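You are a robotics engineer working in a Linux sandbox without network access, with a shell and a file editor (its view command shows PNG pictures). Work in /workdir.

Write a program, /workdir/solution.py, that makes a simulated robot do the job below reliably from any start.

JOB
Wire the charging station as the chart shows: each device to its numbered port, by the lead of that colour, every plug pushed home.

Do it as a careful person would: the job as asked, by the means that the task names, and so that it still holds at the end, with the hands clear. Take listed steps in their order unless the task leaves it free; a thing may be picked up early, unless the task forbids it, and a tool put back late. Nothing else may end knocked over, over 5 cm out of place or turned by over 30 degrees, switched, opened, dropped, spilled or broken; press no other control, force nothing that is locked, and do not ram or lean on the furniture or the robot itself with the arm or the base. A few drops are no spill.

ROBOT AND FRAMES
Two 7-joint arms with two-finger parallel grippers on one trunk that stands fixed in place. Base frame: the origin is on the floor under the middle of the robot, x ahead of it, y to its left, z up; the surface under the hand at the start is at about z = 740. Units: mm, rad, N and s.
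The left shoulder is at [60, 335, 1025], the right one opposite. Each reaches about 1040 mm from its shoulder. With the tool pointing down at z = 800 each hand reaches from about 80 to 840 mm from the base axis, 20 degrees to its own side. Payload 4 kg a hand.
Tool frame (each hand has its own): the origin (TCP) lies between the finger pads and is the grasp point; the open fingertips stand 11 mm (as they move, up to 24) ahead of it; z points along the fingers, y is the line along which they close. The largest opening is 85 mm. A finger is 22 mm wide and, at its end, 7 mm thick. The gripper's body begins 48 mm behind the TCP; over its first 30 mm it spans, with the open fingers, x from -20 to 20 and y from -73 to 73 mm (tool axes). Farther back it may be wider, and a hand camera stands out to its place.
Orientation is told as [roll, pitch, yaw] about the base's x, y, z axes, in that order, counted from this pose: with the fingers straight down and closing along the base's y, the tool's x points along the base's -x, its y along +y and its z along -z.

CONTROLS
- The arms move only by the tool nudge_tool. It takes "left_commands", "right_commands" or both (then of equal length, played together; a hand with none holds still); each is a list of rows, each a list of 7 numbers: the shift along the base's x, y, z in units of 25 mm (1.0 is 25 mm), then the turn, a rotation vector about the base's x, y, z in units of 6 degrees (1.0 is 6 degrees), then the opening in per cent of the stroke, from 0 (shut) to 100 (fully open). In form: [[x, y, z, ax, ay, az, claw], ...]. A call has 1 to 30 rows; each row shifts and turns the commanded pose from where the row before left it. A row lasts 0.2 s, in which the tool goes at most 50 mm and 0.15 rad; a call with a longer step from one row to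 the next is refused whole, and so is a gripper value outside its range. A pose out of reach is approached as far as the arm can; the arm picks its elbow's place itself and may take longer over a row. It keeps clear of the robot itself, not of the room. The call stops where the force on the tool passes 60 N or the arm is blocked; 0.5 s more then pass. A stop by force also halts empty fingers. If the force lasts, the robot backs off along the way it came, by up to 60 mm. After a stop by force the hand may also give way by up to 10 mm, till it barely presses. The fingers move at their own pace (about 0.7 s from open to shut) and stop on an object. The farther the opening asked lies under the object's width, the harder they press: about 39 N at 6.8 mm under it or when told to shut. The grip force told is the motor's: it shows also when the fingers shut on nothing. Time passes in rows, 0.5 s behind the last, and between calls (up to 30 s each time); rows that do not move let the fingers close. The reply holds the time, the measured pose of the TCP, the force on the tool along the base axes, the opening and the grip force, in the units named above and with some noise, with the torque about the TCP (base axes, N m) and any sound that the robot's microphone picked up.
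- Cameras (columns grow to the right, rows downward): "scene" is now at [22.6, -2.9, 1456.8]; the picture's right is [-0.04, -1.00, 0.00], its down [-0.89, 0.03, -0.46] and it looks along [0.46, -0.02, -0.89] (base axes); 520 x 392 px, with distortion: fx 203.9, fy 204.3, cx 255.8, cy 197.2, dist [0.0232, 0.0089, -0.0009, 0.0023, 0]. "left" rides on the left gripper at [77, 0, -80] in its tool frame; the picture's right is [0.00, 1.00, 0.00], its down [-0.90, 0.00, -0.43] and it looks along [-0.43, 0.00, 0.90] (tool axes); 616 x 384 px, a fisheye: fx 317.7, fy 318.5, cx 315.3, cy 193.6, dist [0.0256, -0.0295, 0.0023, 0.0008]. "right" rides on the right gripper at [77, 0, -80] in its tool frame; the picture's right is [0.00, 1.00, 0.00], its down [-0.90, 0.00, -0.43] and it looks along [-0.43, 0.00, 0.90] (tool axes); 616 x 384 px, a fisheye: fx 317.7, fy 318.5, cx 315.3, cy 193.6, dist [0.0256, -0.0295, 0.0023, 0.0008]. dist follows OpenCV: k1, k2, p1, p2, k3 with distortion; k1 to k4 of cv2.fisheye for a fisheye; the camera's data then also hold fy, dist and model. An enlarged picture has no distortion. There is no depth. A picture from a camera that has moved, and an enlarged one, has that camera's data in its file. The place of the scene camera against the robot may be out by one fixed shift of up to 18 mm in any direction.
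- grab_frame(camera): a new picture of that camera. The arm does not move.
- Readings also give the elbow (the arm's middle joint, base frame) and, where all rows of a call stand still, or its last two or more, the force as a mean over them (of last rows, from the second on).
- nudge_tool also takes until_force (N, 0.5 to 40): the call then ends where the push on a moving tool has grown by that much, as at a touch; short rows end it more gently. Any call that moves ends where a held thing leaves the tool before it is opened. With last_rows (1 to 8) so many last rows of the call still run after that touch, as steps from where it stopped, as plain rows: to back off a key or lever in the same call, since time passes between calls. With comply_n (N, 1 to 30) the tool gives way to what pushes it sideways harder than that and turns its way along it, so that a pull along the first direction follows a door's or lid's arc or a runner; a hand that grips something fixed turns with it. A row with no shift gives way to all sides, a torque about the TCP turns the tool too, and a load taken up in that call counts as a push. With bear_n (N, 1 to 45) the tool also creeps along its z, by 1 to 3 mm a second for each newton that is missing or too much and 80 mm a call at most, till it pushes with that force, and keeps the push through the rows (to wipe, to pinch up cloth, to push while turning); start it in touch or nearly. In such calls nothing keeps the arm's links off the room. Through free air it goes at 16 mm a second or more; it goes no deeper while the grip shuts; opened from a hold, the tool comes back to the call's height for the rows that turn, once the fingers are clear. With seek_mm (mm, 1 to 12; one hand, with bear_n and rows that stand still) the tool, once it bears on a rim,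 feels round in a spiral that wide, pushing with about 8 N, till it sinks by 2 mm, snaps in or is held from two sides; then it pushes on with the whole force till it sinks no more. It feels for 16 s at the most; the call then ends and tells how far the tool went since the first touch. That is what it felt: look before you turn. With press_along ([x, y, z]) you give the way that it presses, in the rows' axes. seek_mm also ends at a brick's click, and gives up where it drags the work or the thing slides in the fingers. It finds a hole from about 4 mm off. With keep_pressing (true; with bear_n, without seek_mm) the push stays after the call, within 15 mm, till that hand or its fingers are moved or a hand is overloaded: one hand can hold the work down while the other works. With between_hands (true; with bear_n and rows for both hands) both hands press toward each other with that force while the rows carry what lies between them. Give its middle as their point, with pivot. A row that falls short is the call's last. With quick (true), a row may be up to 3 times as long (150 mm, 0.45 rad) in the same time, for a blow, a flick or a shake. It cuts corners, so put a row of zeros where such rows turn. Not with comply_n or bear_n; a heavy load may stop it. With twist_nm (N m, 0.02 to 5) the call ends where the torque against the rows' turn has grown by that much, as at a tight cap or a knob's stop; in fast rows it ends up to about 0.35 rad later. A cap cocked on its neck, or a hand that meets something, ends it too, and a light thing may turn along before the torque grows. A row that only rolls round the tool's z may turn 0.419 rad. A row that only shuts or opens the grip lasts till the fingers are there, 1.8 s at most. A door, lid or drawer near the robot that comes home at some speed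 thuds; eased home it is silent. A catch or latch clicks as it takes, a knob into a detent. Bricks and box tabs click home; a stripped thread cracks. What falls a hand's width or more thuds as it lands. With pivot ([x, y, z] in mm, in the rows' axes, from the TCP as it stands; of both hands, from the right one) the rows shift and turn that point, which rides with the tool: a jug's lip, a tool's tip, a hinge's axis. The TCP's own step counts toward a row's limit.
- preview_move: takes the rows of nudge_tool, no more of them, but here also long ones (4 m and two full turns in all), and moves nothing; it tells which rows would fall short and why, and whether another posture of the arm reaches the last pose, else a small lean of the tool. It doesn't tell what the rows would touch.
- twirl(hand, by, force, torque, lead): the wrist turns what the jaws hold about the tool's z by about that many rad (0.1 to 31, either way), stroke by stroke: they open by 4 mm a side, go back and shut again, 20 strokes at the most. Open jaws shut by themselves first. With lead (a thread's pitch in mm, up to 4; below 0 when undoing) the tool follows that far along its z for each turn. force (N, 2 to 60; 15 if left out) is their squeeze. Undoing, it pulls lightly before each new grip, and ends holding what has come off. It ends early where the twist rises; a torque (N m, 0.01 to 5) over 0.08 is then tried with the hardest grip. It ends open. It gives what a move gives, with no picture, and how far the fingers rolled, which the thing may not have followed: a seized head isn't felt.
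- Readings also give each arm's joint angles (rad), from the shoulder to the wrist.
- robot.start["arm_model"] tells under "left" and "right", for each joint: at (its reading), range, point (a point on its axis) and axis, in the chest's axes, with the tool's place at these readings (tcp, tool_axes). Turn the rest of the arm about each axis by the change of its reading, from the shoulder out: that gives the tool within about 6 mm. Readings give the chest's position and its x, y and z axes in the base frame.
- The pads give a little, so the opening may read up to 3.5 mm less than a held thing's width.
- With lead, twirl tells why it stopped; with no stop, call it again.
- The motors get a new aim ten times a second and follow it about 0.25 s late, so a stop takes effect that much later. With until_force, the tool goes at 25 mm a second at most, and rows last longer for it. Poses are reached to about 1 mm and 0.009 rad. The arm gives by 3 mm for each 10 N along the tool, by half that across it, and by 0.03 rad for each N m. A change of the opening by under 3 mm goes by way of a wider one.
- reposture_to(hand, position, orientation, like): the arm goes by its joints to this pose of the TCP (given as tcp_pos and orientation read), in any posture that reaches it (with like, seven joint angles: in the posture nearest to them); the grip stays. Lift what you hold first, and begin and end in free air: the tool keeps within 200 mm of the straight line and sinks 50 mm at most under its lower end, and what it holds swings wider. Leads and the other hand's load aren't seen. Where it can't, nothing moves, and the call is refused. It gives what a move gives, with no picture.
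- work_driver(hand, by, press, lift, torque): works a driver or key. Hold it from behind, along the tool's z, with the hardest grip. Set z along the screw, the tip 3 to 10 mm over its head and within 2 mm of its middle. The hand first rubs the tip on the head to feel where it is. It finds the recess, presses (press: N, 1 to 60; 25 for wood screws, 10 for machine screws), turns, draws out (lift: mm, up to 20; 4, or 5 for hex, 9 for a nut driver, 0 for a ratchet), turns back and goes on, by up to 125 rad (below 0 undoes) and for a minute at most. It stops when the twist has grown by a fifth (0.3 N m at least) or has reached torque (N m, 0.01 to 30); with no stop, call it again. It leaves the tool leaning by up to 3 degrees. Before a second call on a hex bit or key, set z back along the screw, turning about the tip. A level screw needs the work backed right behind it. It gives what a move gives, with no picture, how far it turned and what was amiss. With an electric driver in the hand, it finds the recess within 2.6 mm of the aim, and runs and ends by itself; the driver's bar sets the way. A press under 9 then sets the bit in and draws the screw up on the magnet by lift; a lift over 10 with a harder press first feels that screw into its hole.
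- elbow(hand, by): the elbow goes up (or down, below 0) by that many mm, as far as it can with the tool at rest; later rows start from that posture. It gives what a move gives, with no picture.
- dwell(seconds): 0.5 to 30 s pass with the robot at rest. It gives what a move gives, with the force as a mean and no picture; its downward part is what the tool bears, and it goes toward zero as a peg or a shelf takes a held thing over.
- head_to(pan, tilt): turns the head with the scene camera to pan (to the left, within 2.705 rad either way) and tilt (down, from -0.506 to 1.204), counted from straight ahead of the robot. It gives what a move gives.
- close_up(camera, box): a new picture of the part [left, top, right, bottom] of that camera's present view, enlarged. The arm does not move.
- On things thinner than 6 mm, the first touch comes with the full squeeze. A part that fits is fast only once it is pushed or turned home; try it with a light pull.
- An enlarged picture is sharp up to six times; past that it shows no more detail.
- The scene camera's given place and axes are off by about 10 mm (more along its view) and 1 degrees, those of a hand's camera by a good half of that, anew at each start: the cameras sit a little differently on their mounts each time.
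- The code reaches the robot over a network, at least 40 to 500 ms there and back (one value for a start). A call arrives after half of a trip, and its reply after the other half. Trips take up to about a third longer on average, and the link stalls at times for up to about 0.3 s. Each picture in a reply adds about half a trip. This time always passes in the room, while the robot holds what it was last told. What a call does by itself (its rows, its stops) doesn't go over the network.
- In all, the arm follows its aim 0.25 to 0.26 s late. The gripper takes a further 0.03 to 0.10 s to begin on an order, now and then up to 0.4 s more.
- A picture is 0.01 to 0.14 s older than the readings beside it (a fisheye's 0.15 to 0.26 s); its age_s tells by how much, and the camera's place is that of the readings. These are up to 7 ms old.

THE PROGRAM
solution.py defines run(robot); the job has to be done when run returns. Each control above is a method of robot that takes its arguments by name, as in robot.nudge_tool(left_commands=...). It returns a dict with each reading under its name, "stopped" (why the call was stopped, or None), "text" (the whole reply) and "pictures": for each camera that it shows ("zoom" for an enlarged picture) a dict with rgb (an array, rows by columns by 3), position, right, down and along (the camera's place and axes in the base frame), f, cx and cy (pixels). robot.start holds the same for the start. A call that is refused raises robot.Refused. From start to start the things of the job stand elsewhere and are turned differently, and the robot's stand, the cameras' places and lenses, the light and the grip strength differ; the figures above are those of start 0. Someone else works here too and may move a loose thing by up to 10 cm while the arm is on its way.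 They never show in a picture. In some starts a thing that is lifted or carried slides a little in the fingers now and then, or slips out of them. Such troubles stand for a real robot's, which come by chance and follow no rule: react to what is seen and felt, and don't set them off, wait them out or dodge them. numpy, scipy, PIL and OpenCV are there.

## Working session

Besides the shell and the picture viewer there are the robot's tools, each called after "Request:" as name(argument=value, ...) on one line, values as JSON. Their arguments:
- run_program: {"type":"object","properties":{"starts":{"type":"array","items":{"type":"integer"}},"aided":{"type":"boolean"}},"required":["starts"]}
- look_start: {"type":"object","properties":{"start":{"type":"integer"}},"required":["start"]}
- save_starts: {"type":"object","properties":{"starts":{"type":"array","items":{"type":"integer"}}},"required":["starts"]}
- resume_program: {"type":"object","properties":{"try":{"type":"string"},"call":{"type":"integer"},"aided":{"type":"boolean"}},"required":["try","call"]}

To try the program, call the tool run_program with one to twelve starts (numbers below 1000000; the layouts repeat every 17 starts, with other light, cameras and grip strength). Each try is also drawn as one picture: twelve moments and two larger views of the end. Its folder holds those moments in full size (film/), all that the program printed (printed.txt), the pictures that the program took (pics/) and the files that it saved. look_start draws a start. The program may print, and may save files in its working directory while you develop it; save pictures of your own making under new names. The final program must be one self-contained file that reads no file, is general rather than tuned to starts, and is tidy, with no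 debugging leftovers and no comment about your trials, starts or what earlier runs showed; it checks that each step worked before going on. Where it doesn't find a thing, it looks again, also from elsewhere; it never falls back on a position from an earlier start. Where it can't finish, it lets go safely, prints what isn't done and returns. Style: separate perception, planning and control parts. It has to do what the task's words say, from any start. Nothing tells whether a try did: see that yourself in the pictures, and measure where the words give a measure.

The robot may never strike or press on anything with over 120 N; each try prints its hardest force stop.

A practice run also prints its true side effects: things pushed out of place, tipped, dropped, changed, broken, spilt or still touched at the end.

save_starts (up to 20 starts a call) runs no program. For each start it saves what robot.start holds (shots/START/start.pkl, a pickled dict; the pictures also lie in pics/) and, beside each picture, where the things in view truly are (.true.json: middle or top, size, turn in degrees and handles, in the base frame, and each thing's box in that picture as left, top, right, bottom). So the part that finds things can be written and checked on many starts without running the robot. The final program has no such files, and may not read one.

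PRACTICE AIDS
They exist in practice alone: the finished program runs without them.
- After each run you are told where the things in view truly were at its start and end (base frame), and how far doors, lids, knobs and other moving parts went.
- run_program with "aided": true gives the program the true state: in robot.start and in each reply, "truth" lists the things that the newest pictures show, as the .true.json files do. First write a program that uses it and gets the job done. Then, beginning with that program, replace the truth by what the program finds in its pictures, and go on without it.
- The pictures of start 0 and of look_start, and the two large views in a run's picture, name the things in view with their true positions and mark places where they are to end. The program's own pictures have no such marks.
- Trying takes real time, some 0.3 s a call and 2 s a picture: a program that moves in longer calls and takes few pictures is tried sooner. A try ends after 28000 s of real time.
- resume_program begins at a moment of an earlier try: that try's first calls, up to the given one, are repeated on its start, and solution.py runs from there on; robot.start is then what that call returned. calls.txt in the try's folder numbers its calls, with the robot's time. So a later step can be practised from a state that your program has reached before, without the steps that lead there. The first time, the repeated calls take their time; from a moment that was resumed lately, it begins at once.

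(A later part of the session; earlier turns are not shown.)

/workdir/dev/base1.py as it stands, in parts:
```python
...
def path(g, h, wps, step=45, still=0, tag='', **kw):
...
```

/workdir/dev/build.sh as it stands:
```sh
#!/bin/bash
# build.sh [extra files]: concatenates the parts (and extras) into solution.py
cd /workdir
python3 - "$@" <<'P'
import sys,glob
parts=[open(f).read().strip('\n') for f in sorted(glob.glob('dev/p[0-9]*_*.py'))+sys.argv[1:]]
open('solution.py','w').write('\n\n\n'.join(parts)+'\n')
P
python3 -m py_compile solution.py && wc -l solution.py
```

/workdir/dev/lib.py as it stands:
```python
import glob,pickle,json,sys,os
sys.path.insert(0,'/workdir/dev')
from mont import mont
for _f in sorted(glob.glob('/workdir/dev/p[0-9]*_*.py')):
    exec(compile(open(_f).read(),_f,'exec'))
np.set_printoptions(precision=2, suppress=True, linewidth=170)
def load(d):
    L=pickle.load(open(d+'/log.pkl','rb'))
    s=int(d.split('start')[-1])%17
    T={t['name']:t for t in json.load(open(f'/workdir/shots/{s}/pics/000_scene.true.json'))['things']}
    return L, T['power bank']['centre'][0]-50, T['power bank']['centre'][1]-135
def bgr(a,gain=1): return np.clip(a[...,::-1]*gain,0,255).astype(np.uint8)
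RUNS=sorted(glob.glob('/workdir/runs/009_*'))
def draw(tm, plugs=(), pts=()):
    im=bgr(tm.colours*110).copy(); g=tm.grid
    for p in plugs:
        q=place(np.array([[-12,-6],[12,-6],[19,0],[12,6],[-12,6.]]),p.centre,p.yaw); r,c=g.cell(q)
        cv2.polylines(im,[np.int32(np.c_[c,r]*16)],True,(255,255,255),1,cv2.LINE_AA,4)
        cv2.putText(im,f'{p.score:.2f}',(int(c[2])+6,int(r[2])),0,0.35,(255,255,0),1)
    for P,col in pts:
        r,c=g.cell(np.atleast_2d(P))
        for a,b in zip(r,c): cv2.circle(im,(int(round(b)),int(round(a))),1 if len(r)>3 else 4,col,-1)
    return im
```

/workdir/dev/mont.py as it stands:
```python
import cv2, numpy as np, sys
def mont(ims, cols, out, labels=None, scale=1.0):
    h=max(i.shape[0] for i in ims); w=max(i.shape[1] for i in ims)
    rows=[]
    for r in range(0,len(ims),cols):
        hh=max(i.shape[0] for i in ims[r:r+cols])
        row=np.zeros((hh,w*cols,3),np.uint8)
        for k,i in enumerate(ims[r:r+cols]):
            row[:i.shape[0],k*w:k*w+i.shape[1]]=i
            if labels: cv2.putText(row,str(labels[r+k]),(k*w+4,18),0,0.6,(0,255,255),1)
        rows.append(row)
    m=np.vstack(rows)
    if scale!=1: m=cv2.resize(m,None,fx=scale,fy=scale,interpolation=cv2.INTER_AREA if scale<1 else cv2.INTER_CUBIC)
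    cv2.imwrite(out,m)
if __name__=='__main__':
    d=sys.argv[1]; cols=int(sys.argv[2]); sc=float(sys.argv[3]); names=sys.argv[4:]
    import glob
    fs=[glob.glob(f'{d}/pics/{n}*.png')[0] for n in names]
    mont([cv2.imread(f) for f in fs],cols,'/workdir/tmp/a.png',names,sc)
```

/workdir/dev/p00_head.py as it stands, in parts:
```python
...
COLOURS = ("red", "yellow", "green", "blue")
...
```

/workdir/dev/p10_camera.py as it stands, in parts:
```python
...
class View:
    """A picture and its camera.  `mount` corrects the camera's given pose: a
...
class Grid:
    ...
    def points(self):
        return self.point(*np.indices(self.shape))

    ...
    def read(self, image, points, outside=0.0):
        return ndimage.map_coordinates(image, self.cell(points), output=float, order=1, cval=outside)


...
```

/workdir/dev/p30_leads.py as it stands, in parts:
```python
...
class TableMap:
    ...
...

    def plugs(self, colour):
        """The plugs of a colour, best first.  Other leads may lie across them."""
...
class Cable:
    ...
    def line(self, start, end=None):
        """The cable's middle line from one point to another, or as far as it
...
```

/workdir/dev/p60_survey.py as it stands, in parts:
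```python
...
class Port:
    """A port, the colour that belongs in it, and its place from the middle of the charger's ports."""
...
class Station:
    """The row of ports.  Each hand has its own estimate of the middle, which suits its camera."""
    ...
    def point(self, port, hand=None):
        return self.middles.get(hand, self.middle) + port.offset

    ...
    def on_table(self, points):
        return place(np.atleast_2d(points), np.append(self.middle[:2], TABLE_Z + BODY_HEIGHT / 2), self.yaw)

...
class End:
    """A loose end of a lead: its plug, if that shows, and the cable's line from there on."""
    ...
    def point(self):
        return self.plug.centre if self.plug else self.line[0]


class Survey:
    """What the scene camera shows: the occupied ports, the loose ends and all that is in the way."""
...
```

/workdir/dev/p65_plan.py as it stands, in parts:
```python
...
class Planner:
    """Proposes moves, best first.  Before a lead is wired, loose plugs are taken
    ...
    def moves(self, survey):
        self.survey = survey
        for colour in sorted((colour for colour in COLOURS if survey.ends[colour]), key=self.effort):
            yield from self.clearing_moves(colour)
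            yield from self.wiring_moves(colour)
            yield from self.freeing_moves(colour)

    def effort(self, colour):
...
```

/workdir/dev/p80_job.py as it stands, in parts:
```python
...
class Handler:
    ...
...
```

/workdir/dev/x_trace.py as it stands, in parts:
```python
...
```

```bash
            plugs = [plug for plug in table.plugs(colour) if np.linalg.norm(plug.centre - grip.end.point) < 18]
            plug = min(plugs, key=lambda plug: np.linalg.norm(plug.centre - grip.end.point), default=None)
            if plug is None or np.cos(plug.yaw - grip.yaw) < 0.85:
                raise Trouble(f"the {colour} plug is not where it was seen")
            grip = body_grip(self.station, End(colour, plug, grip.end.line), own, others)
        else:
            near = own[np.linalg.norm((own - grip.point)[:, :2], axis=1) < 10]
            if len(near) < 20:
                raise Trouble(f"the {colour} cable is not where it was seen")
            point = near.mean(axis=0)
            fits = fingers_fit(point, grip.yaw, grip.opening, CABLE_WIDTH + 4, own, others)
            grip = Grip(grip.end, point, grip.yaw, grip.opening, grip.reach) if fits else None
        if grip is None:
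            raise Trouble(f"there is no room for the fingers at the {colour} lead")
        return grip

    def feel_down(self, goal):
        """Goes down towards a pose, and on till something is touched; returns whether it was."""
        near = shifted(goal, 9 * UP)
        return bool(self.arm.aim[2] > near[2] and self.arm.move(near, step=5, until_force=3)
                    or self.arm.move(shifted(goal, -9 * UP), step=1.5, until_force=3))

    def take(self, grip, turn):
        """Closes the fingers on the lead, their tips just off the table.  Returns
        whether the plug is held squarely enough for a port."""
        arm = self.arm
        yaw = arm.aim[5] + wrap(grip.yaw + turn - arm.aim[5])
        arm.claw = grip.opening / STROKE * 100
        arm.go(pose(at_height(grip.point, CARRY_Z), yaw), pose(at_height(grip.point, GRIP_Z + 38), yaw), step=25)
        touched = self.feel_down(pose(at_height(grip.point, GRIP_Z), yaw))
        surface = arm.measured[2] - FINGER_REACH
        if surface > TABLE_Z + 10:
            raise Trouble("the fingers met something above the table")
        arm.go(pose(at_height(grip.point, arm.measured[2] + (1.3 if grip.on_body else 0.7)), yaw))
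        arm.set_opening(0)
        self.below = arm.measured[2] - surface - BODY_HEIGHT / 2
        low, high = (BODY_HEIGHT - 2, BODY_WIDTH + 2.2) if grip.on_body else (1.0, CABLE_WIDTH + 2)
        if not low < arm.width < high:
            arm.set_opening(max(grip.opening, arm.width + 5))
            raise Trouble(f"the fingers did not close on the {grip.end.colour} lead alone")
        return touched and surface < TABLE_Z + 2.5 and arm.width > BODY_WIDTH - 1.5

    # Laying down

    def carry(self, *waypoints):
        """Moves with a lead in the hand, and stops if it tugs."""
        self.arm.go(*waypoints, step=20, until_force=TUG)

    def lay(self, grip, spot, turn):
        arm = self.arm
        start = arm.aim
        if not grip.on_body:
            start = shifted(start, 8 * UP - 35 * heading(grip.yaw) * (self.station.local(grip.point)[0] > -240))
            self.carry(start)
        if abs(self.station.local(start[:3])[0]) < 50:
            start = shifted(start, 8 * UP - 20 * heading(self.station.yaw))
        self.carry(start, pose(at_height(start, CARRY_Z), start[5]), *self.laying_poses(grip, spot, turn))
        self.put_down()

    def put_down(self):
        arm = self.arm
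        self.feel_down(pose(at_height(arm.aim, GRIP_Z), arm.aim[5]))
        arm.set_opening(arm.width + 8)

    def withdraw(self):
        """Lifts the hand clear, laying down first what it may still hold, and parks it."""
        arm = self.arm
        if arm.claw == 0 and arm.width > 1.0:
            depth = self.station.local(arm.aim[:3])[0]
            if depth > -85:
                arm.move(shifted(arm.aim, -(85 + depth) * heading(self.station.yaw)), step=5, until_force=2 * TUG)
            self.put_down()
        if arm.aim[2] < CARRY_Z and arm.move(pose(at_height(arm.aim, CARRY_Z), arm.aim[5]), step=5, until_force=3):
            arm.set_opening(arm.width + 6)
        arm.move(pose(at_height(arm.aim, max(HOVER_Z, arm.aim[2])), arm.aim[5]))
        arm.park()

    # Plugging in

    def see_hold(self, colour):
        hand = self.arm.measured
        ahead, left, up = hand_axes(hand).T
        view = self.arm.look([hand[:3] + x * ahead + y * left - self.below * up for x in (-28, 55) for y in (-16, 16)])
        return view, measure_hold(view, hand, colour, self.below, self.grey)

    def line_up(self, port):
        """Sees the plug and the port in one picture.  Returns the pose that
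        puts the tip in the port's mouth, or None if the plug sits badly."""
        arm, yaw = self.arm, self.station.yaw
        view, hold = self.see_hold(port.colour)
        if hold is None or abs(hold.pitch) > 0.16 or abs(hold.ahead - GRIP_BEHIND) > 4:
            return None
        mouth = self.station.point(port, arm.name)
        mouth[2] = TABLE_Z + PORT_RISE
        for point, contrast in find_slots(view, mouth, yaw, (15, 20), 1):
            seen = view.hit(view.project(point), mouth, UP)
            if contrast > 0.3:
                mouth = seen
        tilt = hold.pitch if abs(hold.pitch) > 0.05 else 0.0
        tip = np.array([hold.ahead + TIP_AHEAD * np.cos(tilt), hold.left, -hold.below - TIP_AHEAD * np.sin(tilt)])
        return pose(mouth - hand_axes(pose(mouth, yaw, -tilt)) @ tip, yaw, -tilt)

    def push(self, force):
        """Pushes along the ports' axis till the force has grown by so much."""
        self.arm.move(shifted(self.arm.aim, (14 + 0.7 * force) * heading(self.station.yaw)), step=1.0, until_force=force)

    def push_home(self, mouth):
        """Pushes till the plug snaps in or stands firm at its full depth; returns whether it did."""
        for force in (14.0, 20.0):
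            self.push(force)
            if self.rig.heard("snap"):
                return True
        return self.depth(mouth) > NOSE_LENGTH - 1.0

    def depth(self, mouth):
        return float((self.arm.measured[:3] - mouth[:3]) @ heading(self.station.yaw))

    def insert(self, port):
        """Brings the held plug to the port and pushes it home; returns whether that worked."""
        arm, forward = self.arm, heading(self.station.yaw)
        start = arm.aim
        if self.station.local(start[:3])[0] > -50:
            start = shifted(start, 8 * UP - 20 * forward)
        centring = 0.25 * ((arm.camera().origin - arm.measured[:3]) @ across(start[5])) * across(self.station.yaw)
        self.carry(start, pose(at_height(start, CARRY_Z), start[5]), self.port_pose(port, -45, 30),
                   self.port_pose(port, -STAND_OFF - 12))
        arm.go(shifted(self.port_pose(port, -STAND_OFF), centring), step=6, settle=2)
        for rise in (0.0, 1.7, -1.7):
            mouth = self.line_up(port)
            if mouth is None:
                return False
            mouth = shifted(mouth, rise * UP)
            arm.go(shifted(mouth, -5 * forward), step=4, settle=1)
            error = (arm.aim - arm.measured)[:3]
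            arm.go(shifted(arm.aim, 2 * forward + error - (error @ forward) * forward), step=2)
            self.rig.sounds.clear()
            self.push(6.0)
            if self.rig.heard("snap") or self.depth(mouth) > 2.5:
                return self.push_home(mouth)
            arm.go(shifted(mouth, -STAND_OFF * forward + centring - rise * UP), step=4, settle=2)
        return False

    def let_go(self):
        self.arm.move(shifted(self.arm.aim, -0.5 * heading(self.station.yaw)))
        self.arm.set_opening(BODY_WIDTH + 9)

    # Whole moves

    def carry_out(self, move, spot, turn, planner):
        """Returns whether the move did what it was meant to."""
        self.arm.claw = move.grip.opening / STROKE * 100
        grip = self.check_grip(move.grip, turn, planner.survey.fixtures)
        square = self.take(grip, turn)
        if move.port and square and self.insert(move.port):
            self.let_go()
            move.port.home = True
            return True
        if move.port:
            wanted = self.arm.aim[:3] - 80 * heading(self.station.yaw)
            spot = next((spot for spot in planner.free_spots(move.grip.end, wanted)
                         if self.arm.reaches(*self.laying_poses(grip, spot, turn))), None)
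            if spot is None:
                raise Trouble("there is no room to lay the plug down")
        self.lay(grip, spot, turn)
        return move.port is None

    def inspect(self, port):
        """The plug in a port as seen from above, or None."""
        yaw = self.station.yaw
        seat = self.station.point(port, self.arm.name) - BODY_LENGTH / 2 * heading(yaw)
        table = self.look_down(seat + (BODY_HEIGHT / 2 - 1) * UP, yaw, 80)
        fitting = [plug for plug in table.plugs(port.colour)
                   if np.linalg.norm((plug.centre - seat)[:2]) < 10 and np.cos(plug.yaw - yaw) > 0.95]
        return fitting[0] if fitting else None

    def make_sure(self, port):
        """Looks at a plug in its port, and pushes it again unless it is home."""
        arm, yaw = self.arm, self.station.yaw
        arm.claw = 25.0
        plug = self.inspect(port)
        if plug is None:
            port.home = False
            raise Trouble(f"no {port.colour} plug shows in {port.name}")
        gap = (self.station.point(port, arm.name) - plug.centre) @ heading(yaw) - BODY_LENGTH / 2
        if port.home and gap < 2.0:
            return
        port.home = False
        grip = pose(at_height(plug.centre - GRIP_BEHIND * heading(yaw), GRIP_Z + PORT_RISE - BODY_HEIGHT / 2), yaw)
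        arm.go(shifted(grip, 40 * UP))
        arm.go(grip, step=4, until_force=3)
        arm.set_opening(0)
        self.rig.sounds.clear()
        if abs(arm.width - BODY_WIDTH) < 2.5:
            port.home = self.push_home(shifted(grip, (gap - NOSE_LENGTH - 1.0) * heading(yaw)))
        self.let_go()


# ----------------------------------------------------------------------------
# The job
# ----------------------------------------------------------------------------

MOST_STEPS = 45


class Job:
    def __init__(self, rig, station):
        self.rig, self.station = rig, station
        self.planner = Planner(station)
        self.handlers = [Handler(arm, station) for arm in rig.arms.values()]

    def nearest_first(self, *points):
        return sorted(self.handlers, key=lambda handler: max(
            np.linalg.norm(point[:2] - SHOULDER[handler.arm.name]) for point in points))

    def choose(self, survey):
        """The planner's best move that a hand can reach, as (handler, move, spot, turn of the hand)."""
        for move in self.planner.moves(survey):
            for spot in [None] if move.port else move.spots:
                goal = self.station.point(move.port) if move.port else spot[0]
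                for turn in (0.0,) if move.port else (0.0, np.pi):
                    for handler in self.nearest_first(move.grip.point, goal):
                        if handler.can_do(move, spot, turn):
                            return handler, move, spot, turn
        return None

    def attempt(self, handler, action, *arguments):
        """Runs an action, and clears the hand away whatever comes of it."""
        try:
            return action(*arguments)
        except Trouble as trouble:
            print(f"Trying again: {trouble}.")
            return False
        finally:
            handler.withdraw()

    def check_ports(self, ports):
        for handler in self.handlers:
            own = [port for port in ports if self.nearest_first(self.station.point(port))[0] is handler]
            own.sort(key=lambda port: -handler.arm.side * port.offset @ across(self.station.yaw))
            if own:
                self.attempt(handler, self.check_each, handler, own)

    @staticmethod
    def check_each(handler, ports):
        for port in ports:
            handler.make_sure(port)
            handler.rise()

    def work(self):
        checked = False
        for _ in range(MOST_STEPS):
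            survey = take_survey(self.rig, self.station)
            unsure = [port for port in self.station.ports if port.occupied and not port.home]
            if all(port.home for port in self.station.ports):
                if checked:
                    return
                self.check_ports(self.station.ports)
                checked = True
            elif unsure and not any(survey.ends.values()):
                self.check_ports(unsure)
            else:
                choice = self.choose(survey)
                if choice is None:
                    return
                handler, move, spot, turn = choice
                self.planner.note(move, self.attempt(handler, handler.carry_out, move, spot, turn, self.planner))
                checked = False


def run(robot):
    rig = Rig(robot)
    station = None
    try:
        for attempts_left in (2, 1, 0):
            for arm in rig.arms.values():
                arm.park()
            try:
                station = find_station(rig)
                break
            except Trouble:
                if not attempts_left:
                    raise
        Job(rig, station).work()
    except Trouble as trouble:
        print(f"Stopped: {trouble}.")
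    if station is None:
        print("Not done: nothing is wired.")
        return
    undone = [f"the {port.colour} plug is not home in {port.name}" for port in station.ports if not port.home]
    print(f"Not done: {'; '.join(undone)}." if undone else "All eight plugs are home.")
E
python3 - <<'E'
import re
def sub(f,a,b):
    s=open(f).read(); assert a in s,(f,a); open(f,'w').write(s.replace(a,b))
D='/workdir/dev/'
sub(D+'p0_head.py',"CHART_BEHIND = 175.0\n","""CHART_BEHIND = 175.0
STATION_HALF_WIDTH = 290.0

# The part of the table that is watched, and the part on which plugs are laid, from the ports' faces.
WORK_DEPTH, WORK_HALF_WIDTH = (-400.0, -8.0), 430.0
SPOT_DEPTH = (-250.0, -66.0)
""")
sub(D+'p0_head.py',"FINGER_REACH = 24.0","FINGER_REACH = 23.9")
sub(D+'p0_head.py',"WRIST_MIDDLE = np.radians(100)\n","WRIST_MIDDLE = np.radians(90)\nPARK_POSITION, PARK_YAW = np.array([320.0, 540.0, 990.0]), 0.6\nPARK_JOINTS = [-1.7, 0.6, -1.6, 1.9, 0.6, 1.3, 2.5]\n")
sub(D+'p2_ports.py',"priors = [(x[3] - yaw) / 0.2,","priors = [(x[2] - TABLE_Z - PORT_RISE) / 0.1, (x[3] - yaw) / 0.2,")
s=open(D+'p2_ports.py').read(); s=s[:s.index('def fit_mount')]+'''def fit_mount(view, pixels, points):
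    """The small correction of a camera's pose with which known points fall on their pixels."""
    def cost(mount):
        misses = (view.remounted(mount).project(points) - pixels).ravel() / 0.3
        return np.concatenate([misses, mount[:3] / 0.015, mount[3:] / 10.0])

    return least_squares(cost, np.zeros(6), x_scale=[0.01, 0.01, 0.01, 1, 1, 1]).x


def face_colour(view, port, yaw):
    """The colour of a device's face beside its port, against the table's grey."""
    points = port + np.array([[left * across(yaw) + up * UP for left in (-13, -10, 10, 13)] for up in (-2, 0, 2)])
    return np.median(view.sample(points)[0].reshape(-1, 3), axis=0) / table_grey(view.rgb)
'''
open(D+'p2_ports.py','w').write(s)
sub(D+'p3_leads.py',"def __init__(self, grid, views):","def __init__(self, grid, views, shade=0.7):")
sub(D+'p3_leads.py',"tint_maps(self.colours, 0.7)","tint_maps(self.colours, shade)")
sub(D+'p3_leads.py','''    def plugs(self, colour):''','''    def clutter(self):
        """Points that are neither bare table nor part of a lead."""
        smooth = cv2.GaussianBlur(self.colours, (0, 0), 2.0 * self.grid.per_mm)
        level = smooth.mean(axis=-1)
        odd = (level < 0.55) | (level > 1.35) | (np.ptp(smooth, axis=-1) > 0.22) | ~self.seen
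        leads = cv2.dilate((sum(self.tints.values()) > 0.4).astype(np.uint8), disc(16 * self.grid.per_mm))
        return self.grid.point(*np.nonzero(odd & (leads == 0)))[::3]

    def plugs(self, colour):''')
sub(D+'p3_leads.py','''    def __init__(self, table, colour):
        cells = np.unique(np.round(table.points_of(colour) / 2), axis=0) * 2''','''    def __init__(self, points):
        cells = np.unique(np.round(points / 2), axis=0) * 2''')
sub(D+'p3_leads.py','''        if len(self.points) == 0:
            return np.zeros((0, 3))
''','')
sub(D+'p7_arm.py','''        self.scene_mount = np.zeros(6)
''','''        self.scene_mount = np.zeros(6)
        self.head = self.scene = None
''')
sub(D+'p7_arm.py','''        return View(reply["pictures"]["zoom"], mount)
''','''        return View(reply["pictures"]["zoom"], mount)

    def turn_head(self, pan, tilt):
        if self.head != (pan, tilt):
            self.call("head_to", pan=pan, tilt=tilt)
            self.call("dwell", seconds=0.5)
            self.head, self.scene = (pan, tilt), self.call("grab_frame", camera="scene")["pictures"]["scene"]

    def scene_close_up(self, points):
        return self.enlarge("scene", View(self.scene, self.scene_mount), points, self.scene_mount)
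''')
sub(D+'p7_arm.py','''    def preview(self, *waypoints):
        rows = self.rows(waypoints, 200.0, 0.8)
        return self.rig.robot.preview_move(**{f"{self.name}_commands": rows})["text"]
''','''    def reaches(self, *waypoints):
        rows = self.rows(waypoints, 200.0, 0.8)
        return "every row is in reach" in self.rig.call("preview_move", **{f"{self.name}_commands": rows})["text"]

    def park(self):
        """Takes the arm out of the scene camera's view, in a posture from which it reaches the most."""
        goal = pose(PARK_POSITION * [1, self.side, 1], self.side * PARK_YAW)
        if self.move(goal) or np.abs(self.reading("joint angles") - PARK_JOINTS).max() > 0.8:
            self.rig.call("reposture_to", hand=self.name, position=goal[:3].tolist(), orientation=goal[3:].tolist(),
                          like=PARK_JOINTS)
            self.aim = goal
            self.aim = self.measured
''')
sub(D+'p8_job.py','''        if arm.aim[2] < CARRY_Z and arm.move(pose(at_height(arm.aim, CARRY_Z), arm.aim[5]), step=5, until_force=3):
            arm.set_opening(arm.width + 6)
        arm.move(pose(at_height(arm.aim, max(HOVER_Z, arm.aim[2])), arm.aim[5]))
        arm.park()
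''','''        self.rise()
        arm.park()

    def rise(self):
        """Lifts the open hand straight up; if it is caught on something, it opens wider."""
        arm = self.arm
        if arm.aim[2] < CARRY_Z and arm.move(pose(at_height(arm.aim, CARRY_Z), arm.aim[5]), step=5, until_force=3):
            arm.set_opening(arm.width + 6)
        if arm.aim[2] < HOVER_Z - 5:
            arm.move(pose(at_height(arm.aim, HOVER_Z), arm.aim[5]))
''')
E
mv dev/p7_arm.py dev/p70_arm.py; mv dev/p8_job.py dev/p80_job.py
for i in 0 1 2 3 4 5; do f=$(ls dev/p${i}_*.py); mv $f ${f/p${i}_/p${i}0_}; done; ls dev
cat > dev/x_trace.py <<'E'
import pickle, traceback, time
np.set_printoptions(precision=2, suppress=True, linewidth=200)
TXT=[]; LOG=[]; RIG=[]
def _t(): return RIG[0].readings['time_s'] if RIG else 0
def T(*a): TXT.append(f"{_t():6.1f} "+' '.join(str(x) for x in a))
_print=print
def print(*a): T('PRINT',*a); (_print(*a) if not str(a[0]).startswith('Trying') else None)
_call=Rig.call; NC=[0]
def call(self,control,**kw):
    if not RIG: RIG.append(self)
    r=_call(self,control,**kw); NC[0]+=1
    if control=='nudge_tool':
        h='left' if 'left_commands' in kw else 'right'
        snd=[l for l in r['text'].splitlines() if l.startswith('heard')]
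        T(f'   #{NC[0]}',h[0],r[h+'_tcp_pos'],r[h+'_orientation'],'F',r[h+'_ft_force'],'w',r[h+'_grip_width'],kw.get('until_force',''),(r['stopped'] or '').replace('the force on the tool changed by as much as was asked','FORCE')[:90].split(';')[0],*snd)
    elif control=='preview_move' and 'every row' not in r['text']: T('   preview',r['text'][:110])
    elif control=='reposture_to': T('   reposture',kw['hand'],r['stopped'])
    elif control=='close_up': LOG.append(dict(kind='pic',t=_t(),n=NC[0],cam=kw['camera'],pic=r['pictures']['zoom'],read={k:v for k,v in self.readings.items() if k not in('pictures','arm_model')}))
    return r
Rig.call=call
def spy(owner,name,fmt):
    f=getattr(owner,name) if owner else globals()[name]
    def g(*a,**k):
        r=f(*a,**k); T(name,fmt(r,*a)); return r
    setattr(owner,name,g) if owner else globals().__setitem__(name,g)
def _sv(r,rig,st):
    LOG.append(dict(kind='survey',t=_t(),n=NC[0],station=dict(middles=st.middles,yaw=st.yaw,ports=[dict(vars(p)) for p in st.ports]),mount=rig.scene_mount,mounts={h:a.mount for h,a in rig.arms.items()}))
    return f'#{NC[0]} '+''.join(p.colour[0].upper() if p.home else (p.colour[0] if p.occupied else '.') for p in sorted(st.ports,key=lambda p:-p.offset[1]))+' '+' '.join(f"{c[0]}{np.int32(st.local(e.point))}{int(np.degrees(e.plug.yaw)) if e.plug else '?'}" for c in COLOURS for e in r.ends[c])
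spy(None,'take_survey',_sv)
def _ch(r,job,sv):
    if r is None: return None
    h,m,spot,turn=r; LOG.append(dict(kind='choice',point=m.grip.point,goal=spot[0] if spot else job.station.point(m.port)))
    return f"{h.arm.name} {m.grip.end.colour} {np.int32(job.station.local(m.grip.point))} reach {m.grip.reach} open {m.grip.opening} -> {m.port.name if m.port else (np.int32(job.station.local(spot[0])),round(float(spot[1]),2))} for {m.for_lead} turn {turn:.1f}"
spy(Job,'choose',_ch)
spy(None,'fit_charger',lambda r,*a:f'{len(a[0])} {r}')
spy(None,'find_station',lambda r,*a:f'{r.middles} {r.yaw:.4f} '+' '.join(f'{p.colour[0]}{p.offset}' for p in r.ports))
spy(None,'measure_hold',lambda r,*a:r and np.array([r.ahead,r.left,r.below,r.pitch]))
spy(Handler,'line_up',lambda r,h,p:r is not None and f'{r} vs plan {(r-h.port_pose(p,0))[:3]} slots {SL[-1]}')
spy(Handler,'check_grip',lambda r,h,g,*a:f'{r.point-g.point} {wrap(r.yaw-g.yaw):.2f} open {r.opening}')
spy(Handler,'depth',lambda r,*a:round(r,2))
spy(Handler,'inspect',lambda r,h,p:f'{p.name} {r and (r.centre-h.station.point(p,h.arm.name))[:2]} {r and round(r.score,2)}')
SL=[]; _fs=find_slots
def find_slots(*a):
    r=_fs(*a); SL.append([round(c,2) for _,c in r]); return r
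_run=run
def run(robot):
    try: _run(robot)
    except Exception: T(traceback.format_exc()); raise
    finally:
        open('log.txt','w').write('\n'.join(TXT)+'\n'); pickle.dump(LOG,open('log.pkl','wb'))
E
dev/build.sh dev/x_trace.py; python3 -m pyflakes solution.py 2>&1 | head
```

```text
base0.py
base1.py
build.sh
exp_collect.py
exp_naive.py
lib.py
mont.py
ov.py
p00_head.py
p10_camera.py
p20_ports.py
p30_leads.py
p40_chart.py
p50_held.py
p60_survey.py
p65_plan.py
p70_arm.py
p80_job.py
t_cal.py
t_cal2.py
t_chart.py
t_col.py
t_held.py
t_look.py
t_plug.py
t_top.py
t_x.py
x_move.py
x_reach.py
1615 solution.py
python3.13: No module named pyflakes
```

```bash
cd /workdir && cat > dev/t_plan.py <<'E'
exec(open('/workdir/dev/lib.py').read())
import time
SM=pickle.load(open('tmp/smounts.pkl','rb')); ims=[]
def mkstation(xf,y0):
    return Station({'left':np.array([xf,y0,768.])},0.0,[Port(f'{v}',c,np.array([0,v,0.])) for c,v in (('red',18),('red',235),('blue',54),('blue',135),('yellow',-54),('yellow',-135),('green',-18),('green',-235))])
for d in RUNS:
    L,xf,y0=load(d); st=mkstation(xf,y0); t=time.time()
    sv=Survey(st,[View(L[i]['pic'],SM[d]) for i in (3,4)]); pl=Planner(st); t1=time.time()-t
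    m=next(pl.moves(sv))
    print(d[-7:],[p.occupied for p in st.ports].count(True),{c[0]:round(pl.effort(c),1) for c in COLOURS},m.grip.end.colour,m.grip.reach,m.for_lead,round(t1,1),round(time.time()-t,1))
    ims.append(cv2.resize(draw(sv.table,[e.plug for E in sv.ends.values() for e in E if e.plug],[(sv.clutter[::9],(255,0,255)),(st.on_table(pl.loops[m.for_lead or m.grip.end.colour]),(255,255,255)),(m.grip.point,(0,0,0)),(m.spots[0][0] if m.spots else st.point(m.port),(255,255,0))]+[(E[0].line[::3],(0,0,0)) for E in sv.ends.values()]),None,fx=.75,fy=.75,interpolation=cv2.INTER_AREA))
mont(ims[:6],2,'tmp/a.png')
E
python3 dev/t_plan.py
```

```text
start11 0 {'r': np.float64(2.7), 'y': np.float64(4.0), 'g': np.float64(2.6), 'b': np.float64(3.1)} blue 3.5 green 2.5 3.0
start14 0 {'r': np.float64(2.6), 'y': np.float64(3.9), 'g': np.float64(3.4), 'b': np.float64(5.8)} yellow 3.5 red 2.2 2.6
start16 0 {'r': np.float64(1.6), 'y': np.float64(6.4), 'g': np.float64(2.6), 'b': np.float64(3.5)} yellow 3.5 red 1.9 2.2
_start2 0 {'r': np.float64(3.6), 'y': np.float64(4.3), 'g': np.float64(2.7), 'b': np.float64(3.8)} blue 3.5 green 1.9 2.5
start22 0 {'r': np.float64(2.6), 'y': np.float64(4.2), 'g': np.float64(1.6), 'b': np.float64(6.3)} blue 3.5 green 1.9 2.2
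_start3 0 {'r': np.float64(2.6), 'y': np.float64(3.2), 'g': np.float64(2.7), 'b': np.float64(4.8)} yellow 3.5 red 1.7 2.2
_start4 0 {'r': np.float64(2.6), 'y': np.float64(3.8), 'g': np.float64(2.6), 'b': np.float64(5.1)} yellow 3.5 red 1.6 2.1
_start6 0 {'r': np.float64(2.6), 'y': np.float64(4.1), 'g': np.float64(2.6), 'b': np.float64(5.9)} blue 35.0 green 2.2 2.7
```

View /workdir/tmp/a.png

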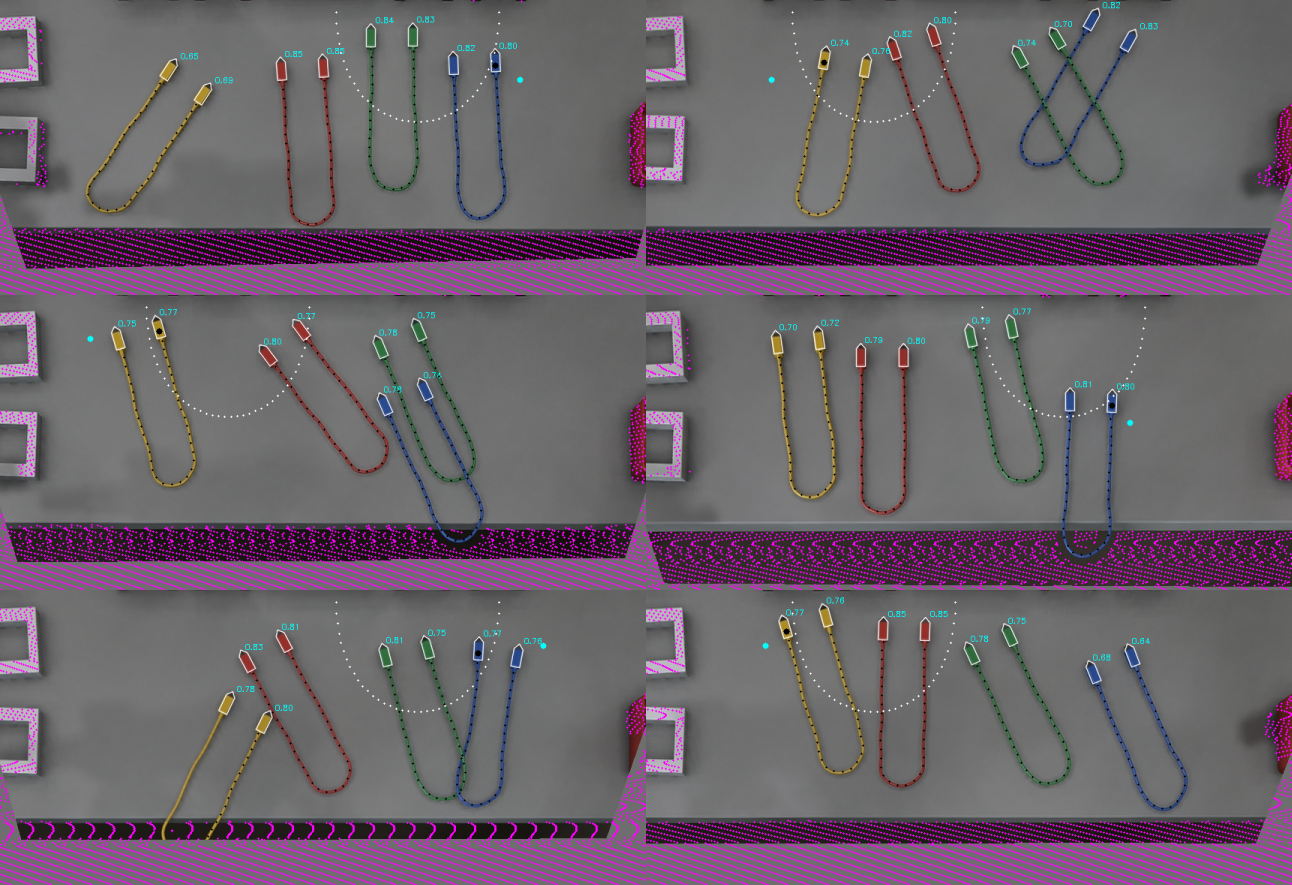

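```bash
cd /workdir && cat > dev/sub.py <<'E'
import glob
def sub(f,a,b):
    f=glob.glob(f'/workdir/dev/{f}*')[0]; s=open(f).read(); assert s.count(a)==1,(f,s.count(a),a); open(f,'w').write(s.replace(a,b))
E
python3 - <<'E'
import sys; sys.path.insert(0,'/workdir/dev')
from sub import sub
sub('p60','''        known = [plug.tail for plug in plugs] + filled
        line = cable.line(*(known or [cable.line(cable.points[len(cable.points) // 2])[-1]]))
        if filled and not plugs:
            return [End(colour, None, line[::-1])]
        plugs += [None, None]
        return [End(colour, plugs[0], line), End(colour, plugs[1], line[::-1])][:2 - len(filled)]
''','''        known = [plug.tail for plug in plugs] + filled
        ends = [End(colour, plug, cable.line(plug.tail, *known[:k], *known[k + 1:])) for k, plug in enumerate(plugs)]
        start = known[0] if known else cable.points[len(cable.points) // 2]
        while len(ends) + len(filled) < 2:
            ends.append(End(colour, None, cable.line(start)[::-1]))
            start = ends[-1].point
        return ends
''')
E
dev/build.sh dev/x_trace.py
```

```text
1616 solution.py
```

Request:
run_program(starts=[0,2,14], aided=true)

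```text
start 0: the program ran to its end; ended at 1053 s after 548 calls; force stops 0; side effects: none; picture: runs/013_start0/film.png
truly, at the start (base frame, mm): red lead middle [265.0, -112.0, 745.0]; red plug middle [348.0, -22.0, 744.0], turned -57.0 degrees; red plug middle [380.0, -76.0, 745.0], turned -58.0 degrees; blue lead middle [308.0, -244.0, 742.0]; blue plug middle [427.0, -261.0, 744.0], turned -112.0 degrees; blue plug middle [406.0, -313.0, 744.0], turned -112.0 degrees; yellow lead middle [325.0, 72.0, 742.0]; yellow plug middle [445.0, 73.0, 744.0], turned -103.0 degrees; yellow plug middle [433.0, 18.0, 744.0], turned -103.0 degrees; green lead middle [298.0, -110.0, 742.0]; green plug middle [417.0, -126.0, 744.0], turned -112.0 degrees; green plug middle [395.0, -179.0, 744.0], turned -109.0 degrees; pocket router middle [539.0, -295.0, 768.0], turned -90.0 degrees; power bank middle [540.0, 75.0, 768.0], turned -90.0 degrees; loan phone middle [562.0, 175.0, 768.0], turned -90.0 degrees; travel speaker middle [533.0, -195.0, 775.0], turned -90.0 degrees
truly, at the end (base frame, mm): red lead middle [386.0, 90.0, 756.0]; red plug middle [478.0, 175.0, 768.0], turned -90.0 degrees; red plug middle [478.0, -41.0, 768.0], turned -91.0 degrees; blue lead middle [382.0, 65.0, 756.0]; blue plug middle [478.0, 76.0, 768.0], turned -90.0 degrees; blue plug middle [477.0, -6.0, 768.0], turned -89.0 degrees; yellow lead middle [384.0, -138.0, 754.0]; yellow plug middle [478.0, -195.0, 768.0], turned -90.0 degrees; yellow plug middle [478.0, -114.0, 768.0], turned -90.0 degrees; green lead middle [374.0, -185.0, 753.0]; green plug middle [478.0, -78.0, 768.0], turned -90.0 degrees; green plug middle [478.0, -294.0, 768.0], turned -91.0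 degrees; scrap tray middle [285.0, -530.0, 755.0], turned -90.0 degrees; wide rocker middle [332.0, 532.0, 744.0], turned -94.0 degrees; switch module middle [246.0, 554.0, 752.0], turned -86.0 degrees; switch module middle [246.0, 501.0, 752.0], turned -93.0 degrees
All eight plugs are home.

start 2: the program ran to its end; ended at 81 s after 62 calls; force stops 0; side effects: none; picture: runs/013_start2/film.png
truly, at the start (base frame, mm): red lead middle [431.0, 156.0, 742.0]; red plug middle [548.0, 184.0, 744.0], turned -90.0 degrees; red plug middle [547.0, 128.0, 744.0], turned -90.0 degrees; blue lead middle [371.0, -118.0, 742.0]; blue plug middle [489.0, -95.0, 744.0], turned -92.0 degrees; blue plug middle [487.0, -151.0, 744.0], turned -92.0 degrees; yellow lead middle [451.0, 256.0, 742.0]; yellow plug middle [564.0, 295.0, 744.0], turned -84.0 degrees; yellow plug middle [570.0, 240.0, 744.0], turned -84.0 degrees; green lead middle [467.0, -16.0, 742.0]; green plug middle [575.0, 37.0, 744.0], turned -77.0 degrees; green plug middle [587.0, -17.0, 744.0], turned -77.0 degrees; travel speaker middle [683.0, -95.0, 775.0], turned -90.0 degrees; pocket router middle [689.0, -195.0, 768.0], turned -90.0 degrees; power bank middle [690.0, 175.0, 768.0], turned -90.0 degrees; scrap tray middle [435.0, -430.0, 755.0], turned -90.0 degrees
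truly, at the end (base frame, mm): red lead middle [431.0, 156.0, 742.0]; red plug middle [548.0, 184.0, 744.0], turned -90.0 degrees; red plug middle [547.0, 128.0, 744.0], turned -90.0 degrees; blue lead middle [371.0, -118.0, 742.0]; blue plug middle [489.0, -95.0, 744.0], turned -92.0 degrees; blue plug middle [487.0, -151.0, 744.0], turned -92.0 degrees; yellow lead middle [451.0, 256.0, 742.0]; yellow plug middle [564.0, 295.0, 744.0], turned -84.0 degrees; yellow plug middle [570.0, 240.0, 744.0], turned -84.0 degrees; green lead middle [467.0, -16.0, 742.0]; green plug middle [575.0, 37.0, 744.0], turned -77.0 degrees; green plug middle [587.0, -17.0, 744.0], turned -77.0 degrees; power bank middle [690.0, 175.0, 768.0], turned -90.0 degrees; travel speaker middle [683.0, -95.0, 775.0], turned -90.0 degrees; loan phone middle [712.0, 275.0, 768.0], turned -90.0 degrees; charging chart middle [902.0, -30.0, 873.0], turned -91.0 degrees
Stopped: the left hand did not get a clear sight of the charger.
Not done: nothing is wired.

start 14: the program ran to its end; ended at 1534 s after 718 calls; force stops 0; side effects: none; picture: runs/013_start14/film.png
truly, at the start (base frame, mm): red lead middle [413.0, -76.0, 742.0]; red plug middle [514.0, -11.0, 744.0], turned -71.0 degrees; red plug middle [532.0, -64.0, 744.0], turned -71.0 degrees; blue lead middle [438.0, -239.0, 743.0]; blue plug middle [553.0, -273.0, 744.0], turned -119.0 degrees; blue plug middle [525.0, -322.0, 744.0], turned -119.0 degrees; yellow lead middle [380.0, 77.0, 742.0]; yellow plug middle [500.0, 83.0, 744.0], turned -101.0 degrees; yellow plug middle [489.0, 28.0, 744.0], turned -101.0 degrees; green lead middle [414.0, -260.0, 744.0]; green plug middle [503.0, -179.0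, 745.0], turned -62.0 degrees; green plug middle [528.0, -228.0, 745.0], turned -60.0 degrees; pocket router middle [639.0, -345.0, 768.0], turned -90.0 degrees; travel speaker middle [633.0, -245.0, 775.0], turned -90.0 degrees; power bank middle [640.0, 25.0, 768.0], turned -90.0 degrees; scrap tray middle [385.0, -580.0, 755.0], turned -90.0 degrees
truly, at the end (base frame, mm): red lead middle [474.0, 15.0, 753.0]; red plug middle [578.0, 125.0, 768.0], turned -90.0 degrees; red plug middle [578.0, -92.0, 768.0], turned -90.0 degrees; blue lead middle [471.0, -40.0, 756.0]; blue plug middle [578.0, -56.0, 768.0], turned 90.0 degrees; blue plug middle [578.0, 25.0, 768.0], turned 90.0 degrees; yellow lead middle [463.0, -199.0, 753.0]; yellow plug middle [578.0, -164.0, 768.0], turned -90.0 degrees; yellow plug middle [578.0, -245.0, 768.0], turned -90.0 degrees; green lead middle [429.0, -259.0, 743.0]; green plug middle [527.0, -204.0, 745.0], turned 129.0 degrees; green plug middle [539.0, -227.0, 744.0], turned 101.0 degrees; switch module middle [346.0, 557.0, 752.0], turned -92.0 degrees; switch module middle [346.0, 504.0, 752.0], turned -86.0 degrees; switch module middle [346.0, 610.0, 752.0], turned -85.0 degrees; switch module middle [346.0, 451.0, 752.0], turned -93.0 degrees
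Not done: the green plug is not home in the charger's port 3; the green plug is not home in device 4 from the left.
```

```bash
cd /workdir; ls; ls dev runs; wc -l dev/p*.py; cat dev/build.sh dev/x_trace.py
```

```text
__pycache__
dev
pics
runs
shots
solution.py
start0
tmp
dev:
base0.py
base1.py
build.sh
exp_collect.py
exp_naive.py
lib.py
mont.py
ov.py
p00_head.py
p10_camera.py
p20_ports.py
p30_leads.py
p40_chart.py
p50_held.py
p60_survey.py
p65_plan.py
p70_arm.py
p80_job.py
sub.py
t_cal.py
t_cal2.py
t_chart.py
t_col.py
t_held.py
t_look.py
t_plan.py
t_plug.py
t_top.py
t_x.py
x_move.py
x_reach.py
x_trace.py

runs:
002_start1
003_start0
004_start0
005_start0
006_start0
007_start1
007_start13
007_start7
008_start1
008_start13
008_start7
009_start11
009_start14
009_start16
009_start2
009_start22
009_start3
009_start4
009_start6
010_start7
011_start14
011_start2
011_start22
011_start4
012_start14
013_start0
013_start14
013_start2
   76 dev/p00_head.py
   98 dev/p10_camera.py
  115 dev/p20_ports.py
  159 dev/p30_leads.py
  103 dev/p40_chart.py
   53 dev/p50_held.py
   97 dev/p60_survey.py
  219 dev/p65_plan.py
  144 dev/p70_arm.py
  493 dev/p80_job.py
 1557 total
#!/bin/bash
# build.sh [extra files]: concatenates the parts (and extras) into solution.py
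cd /workdir
python3 - "$@" <<'P'
import sys,glob
parts=[open(f).read().strip('\n') for f in sorted(glob.glob('dev/p[0-9]*_*.py'))+sys.argv[1:]]
open('solution.py','w').write('\n\n\n'.join(parts)+'\n')
P
python3 -m py_compile solution.py && wc -l solution.py
import pickle, traceback, time
np.set_printoptions(precision=2, suppress=True, linewidth=200)
TXT=[]; LOG=[]; RIG=[]
def _t(): return RIG[0].readings['time_s'] if RIG else 0
def T(*a): TXT.append(f"{_t():6.1f} "+' '.join(str(x) for x in a))
_print=print
def print(*a): T('PRINT',*a); (_print(*a) if not str(a[0]).startswith('Trying') else None)
_call=Rig.call; NC=[0]
def call(self,control,**kw):
    if not RIG: RIG.append(self)
    r=_call(self,control,**kw); NC[0]+=1
    if control=='nudge_tool':
        h='left' if 'left_commands' in kw else 'right'
        snd=[l for l in r['text'].splitlines() if l.startswith('heard')]
        T(f'   #{NC[0]}',h[0],r[h+'_tcp_pos'],r[h+'_orientation'],'F',r[h+'_ft_force'],'w',r[h+'_grip_width'],kw.get('until_force',''),(r['stopped'] or '').replace('the force on the tool changed by as much as was asked','FORCE')[:90].split(';')[0],*snd)
    elif control=='preview_move' and 'every row' not in r['text']: T('   preview',r['text'][:110])
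    elif control=='reposture_to': T('   reposture',kw['hand'],r['stopped'])
    elif control=='close_up': LOG.append(dict(kind='pic',t=_t(),n=NC[0],cam=kw['camera'],pic=r['pictures']['zoom'],read={k:v for k,v in self.readings.items() if k not in('pictures','arm_model')}))
    return r
Rig.call=call
def spy(owner,name,fmt):
    f=getattr(owner,name) if owner else globals()[name]
    def g(*a,**k):
        r=f(*a,**k); T(name,fmt(r,*a)); return r
    setattr(owner,name,g) if owner else globals().__setitem__(name,g)
def _sv(r,rig,st):
    LOG.append(dict(kind='survey',t=_t(),n=NC[0],station=dict(middles=st.middles,yaw=st.yaw,ports=[dict(vars(p)) for p in st.ports]),mount=rig.scene_mount,mounts={h:a.mount for h,a in rig.arms.items()}))
    return f'#{NC[0]} '+''.join(p.colour[0].upper() if p.home else (p.colour[0] if p.occupied else '.') for p in sorted(st.ports,key=lambda p:-p.offset[1]))+' '+' '.join(f"{c[0]}{np.int32(st.local(e.point))}{int(np.degrees(e.plug.yaw)) if e.plug else '?'}" for c in COLOURS for e in r.ends[c])
spy(None,'take_survey',_sv)
def _ch(r,job,sv):
    if r is None: return None
    h,m,spot,turn=r; LOG.append(dict(kind='choice',point=m.grip.point,goal=spot[0] if spot else job.station.point(m.port)))
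    return f"{h.arm.name} {m.grip.end.colour} {np.int32(job.station.local(m.grip.point))} reach {m.grip.reach} open {m.grip.opening} -> {m.port.name if m.port else (np.int32(job.station.local(spot[0])),round(float(spot[1]),2))} for {m.for_lead} turn {turn:.1f}"
spy(Job,'choose',_ch)
spy(None,'fit_charger',lambda r,*a:f'{len(a[0])} {r}')
spy(None,'find_station',lambda r,*a:f'{r.middles} {r.yaw:.4f} '+' '.join(f'{p.colour[0]}{p.offset}' for p in r.ports))
spy(None,'measure_hold',lambda r,*a:r and np.array([r.ahead,r.left,r.below,r.pitch]))
spy(Handler,'line_up',lambda r,h,p:r is not None and f'{r} vs plan {(r-h.port_pose(p,0))[:3]} slots {SL[-1]}')
spy(Handler,'check_grip',lambda r,h,g,*a:f'{r.point-g.point} {wrap(r.yaw-g.yaw):.2f} open {r.opening}')
spy(Handler,'depth',lambda r,*a:round(r,2))
spy(Handler,'inspect',lambda r,h,p:f'{p.name} {r and (r.centre-h.station.point(p,h.arm.name))[:2]} {r and round(r.score,2)}')
SL=[]; _fs=find_slots
def find_slots(*a):
    r=_fs(*a); SL.append([round(c,2) for _,c in r]); return r
_run=run
def run(robot):
    try: _run(robot)
    except Exception: T(traceback.format_exc()); raise
    finally:
        open('log.txt','w').write('\n'.join(TXT)+'\n'); pickle.dump(LOG,open('log.pkl','wb'))
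```

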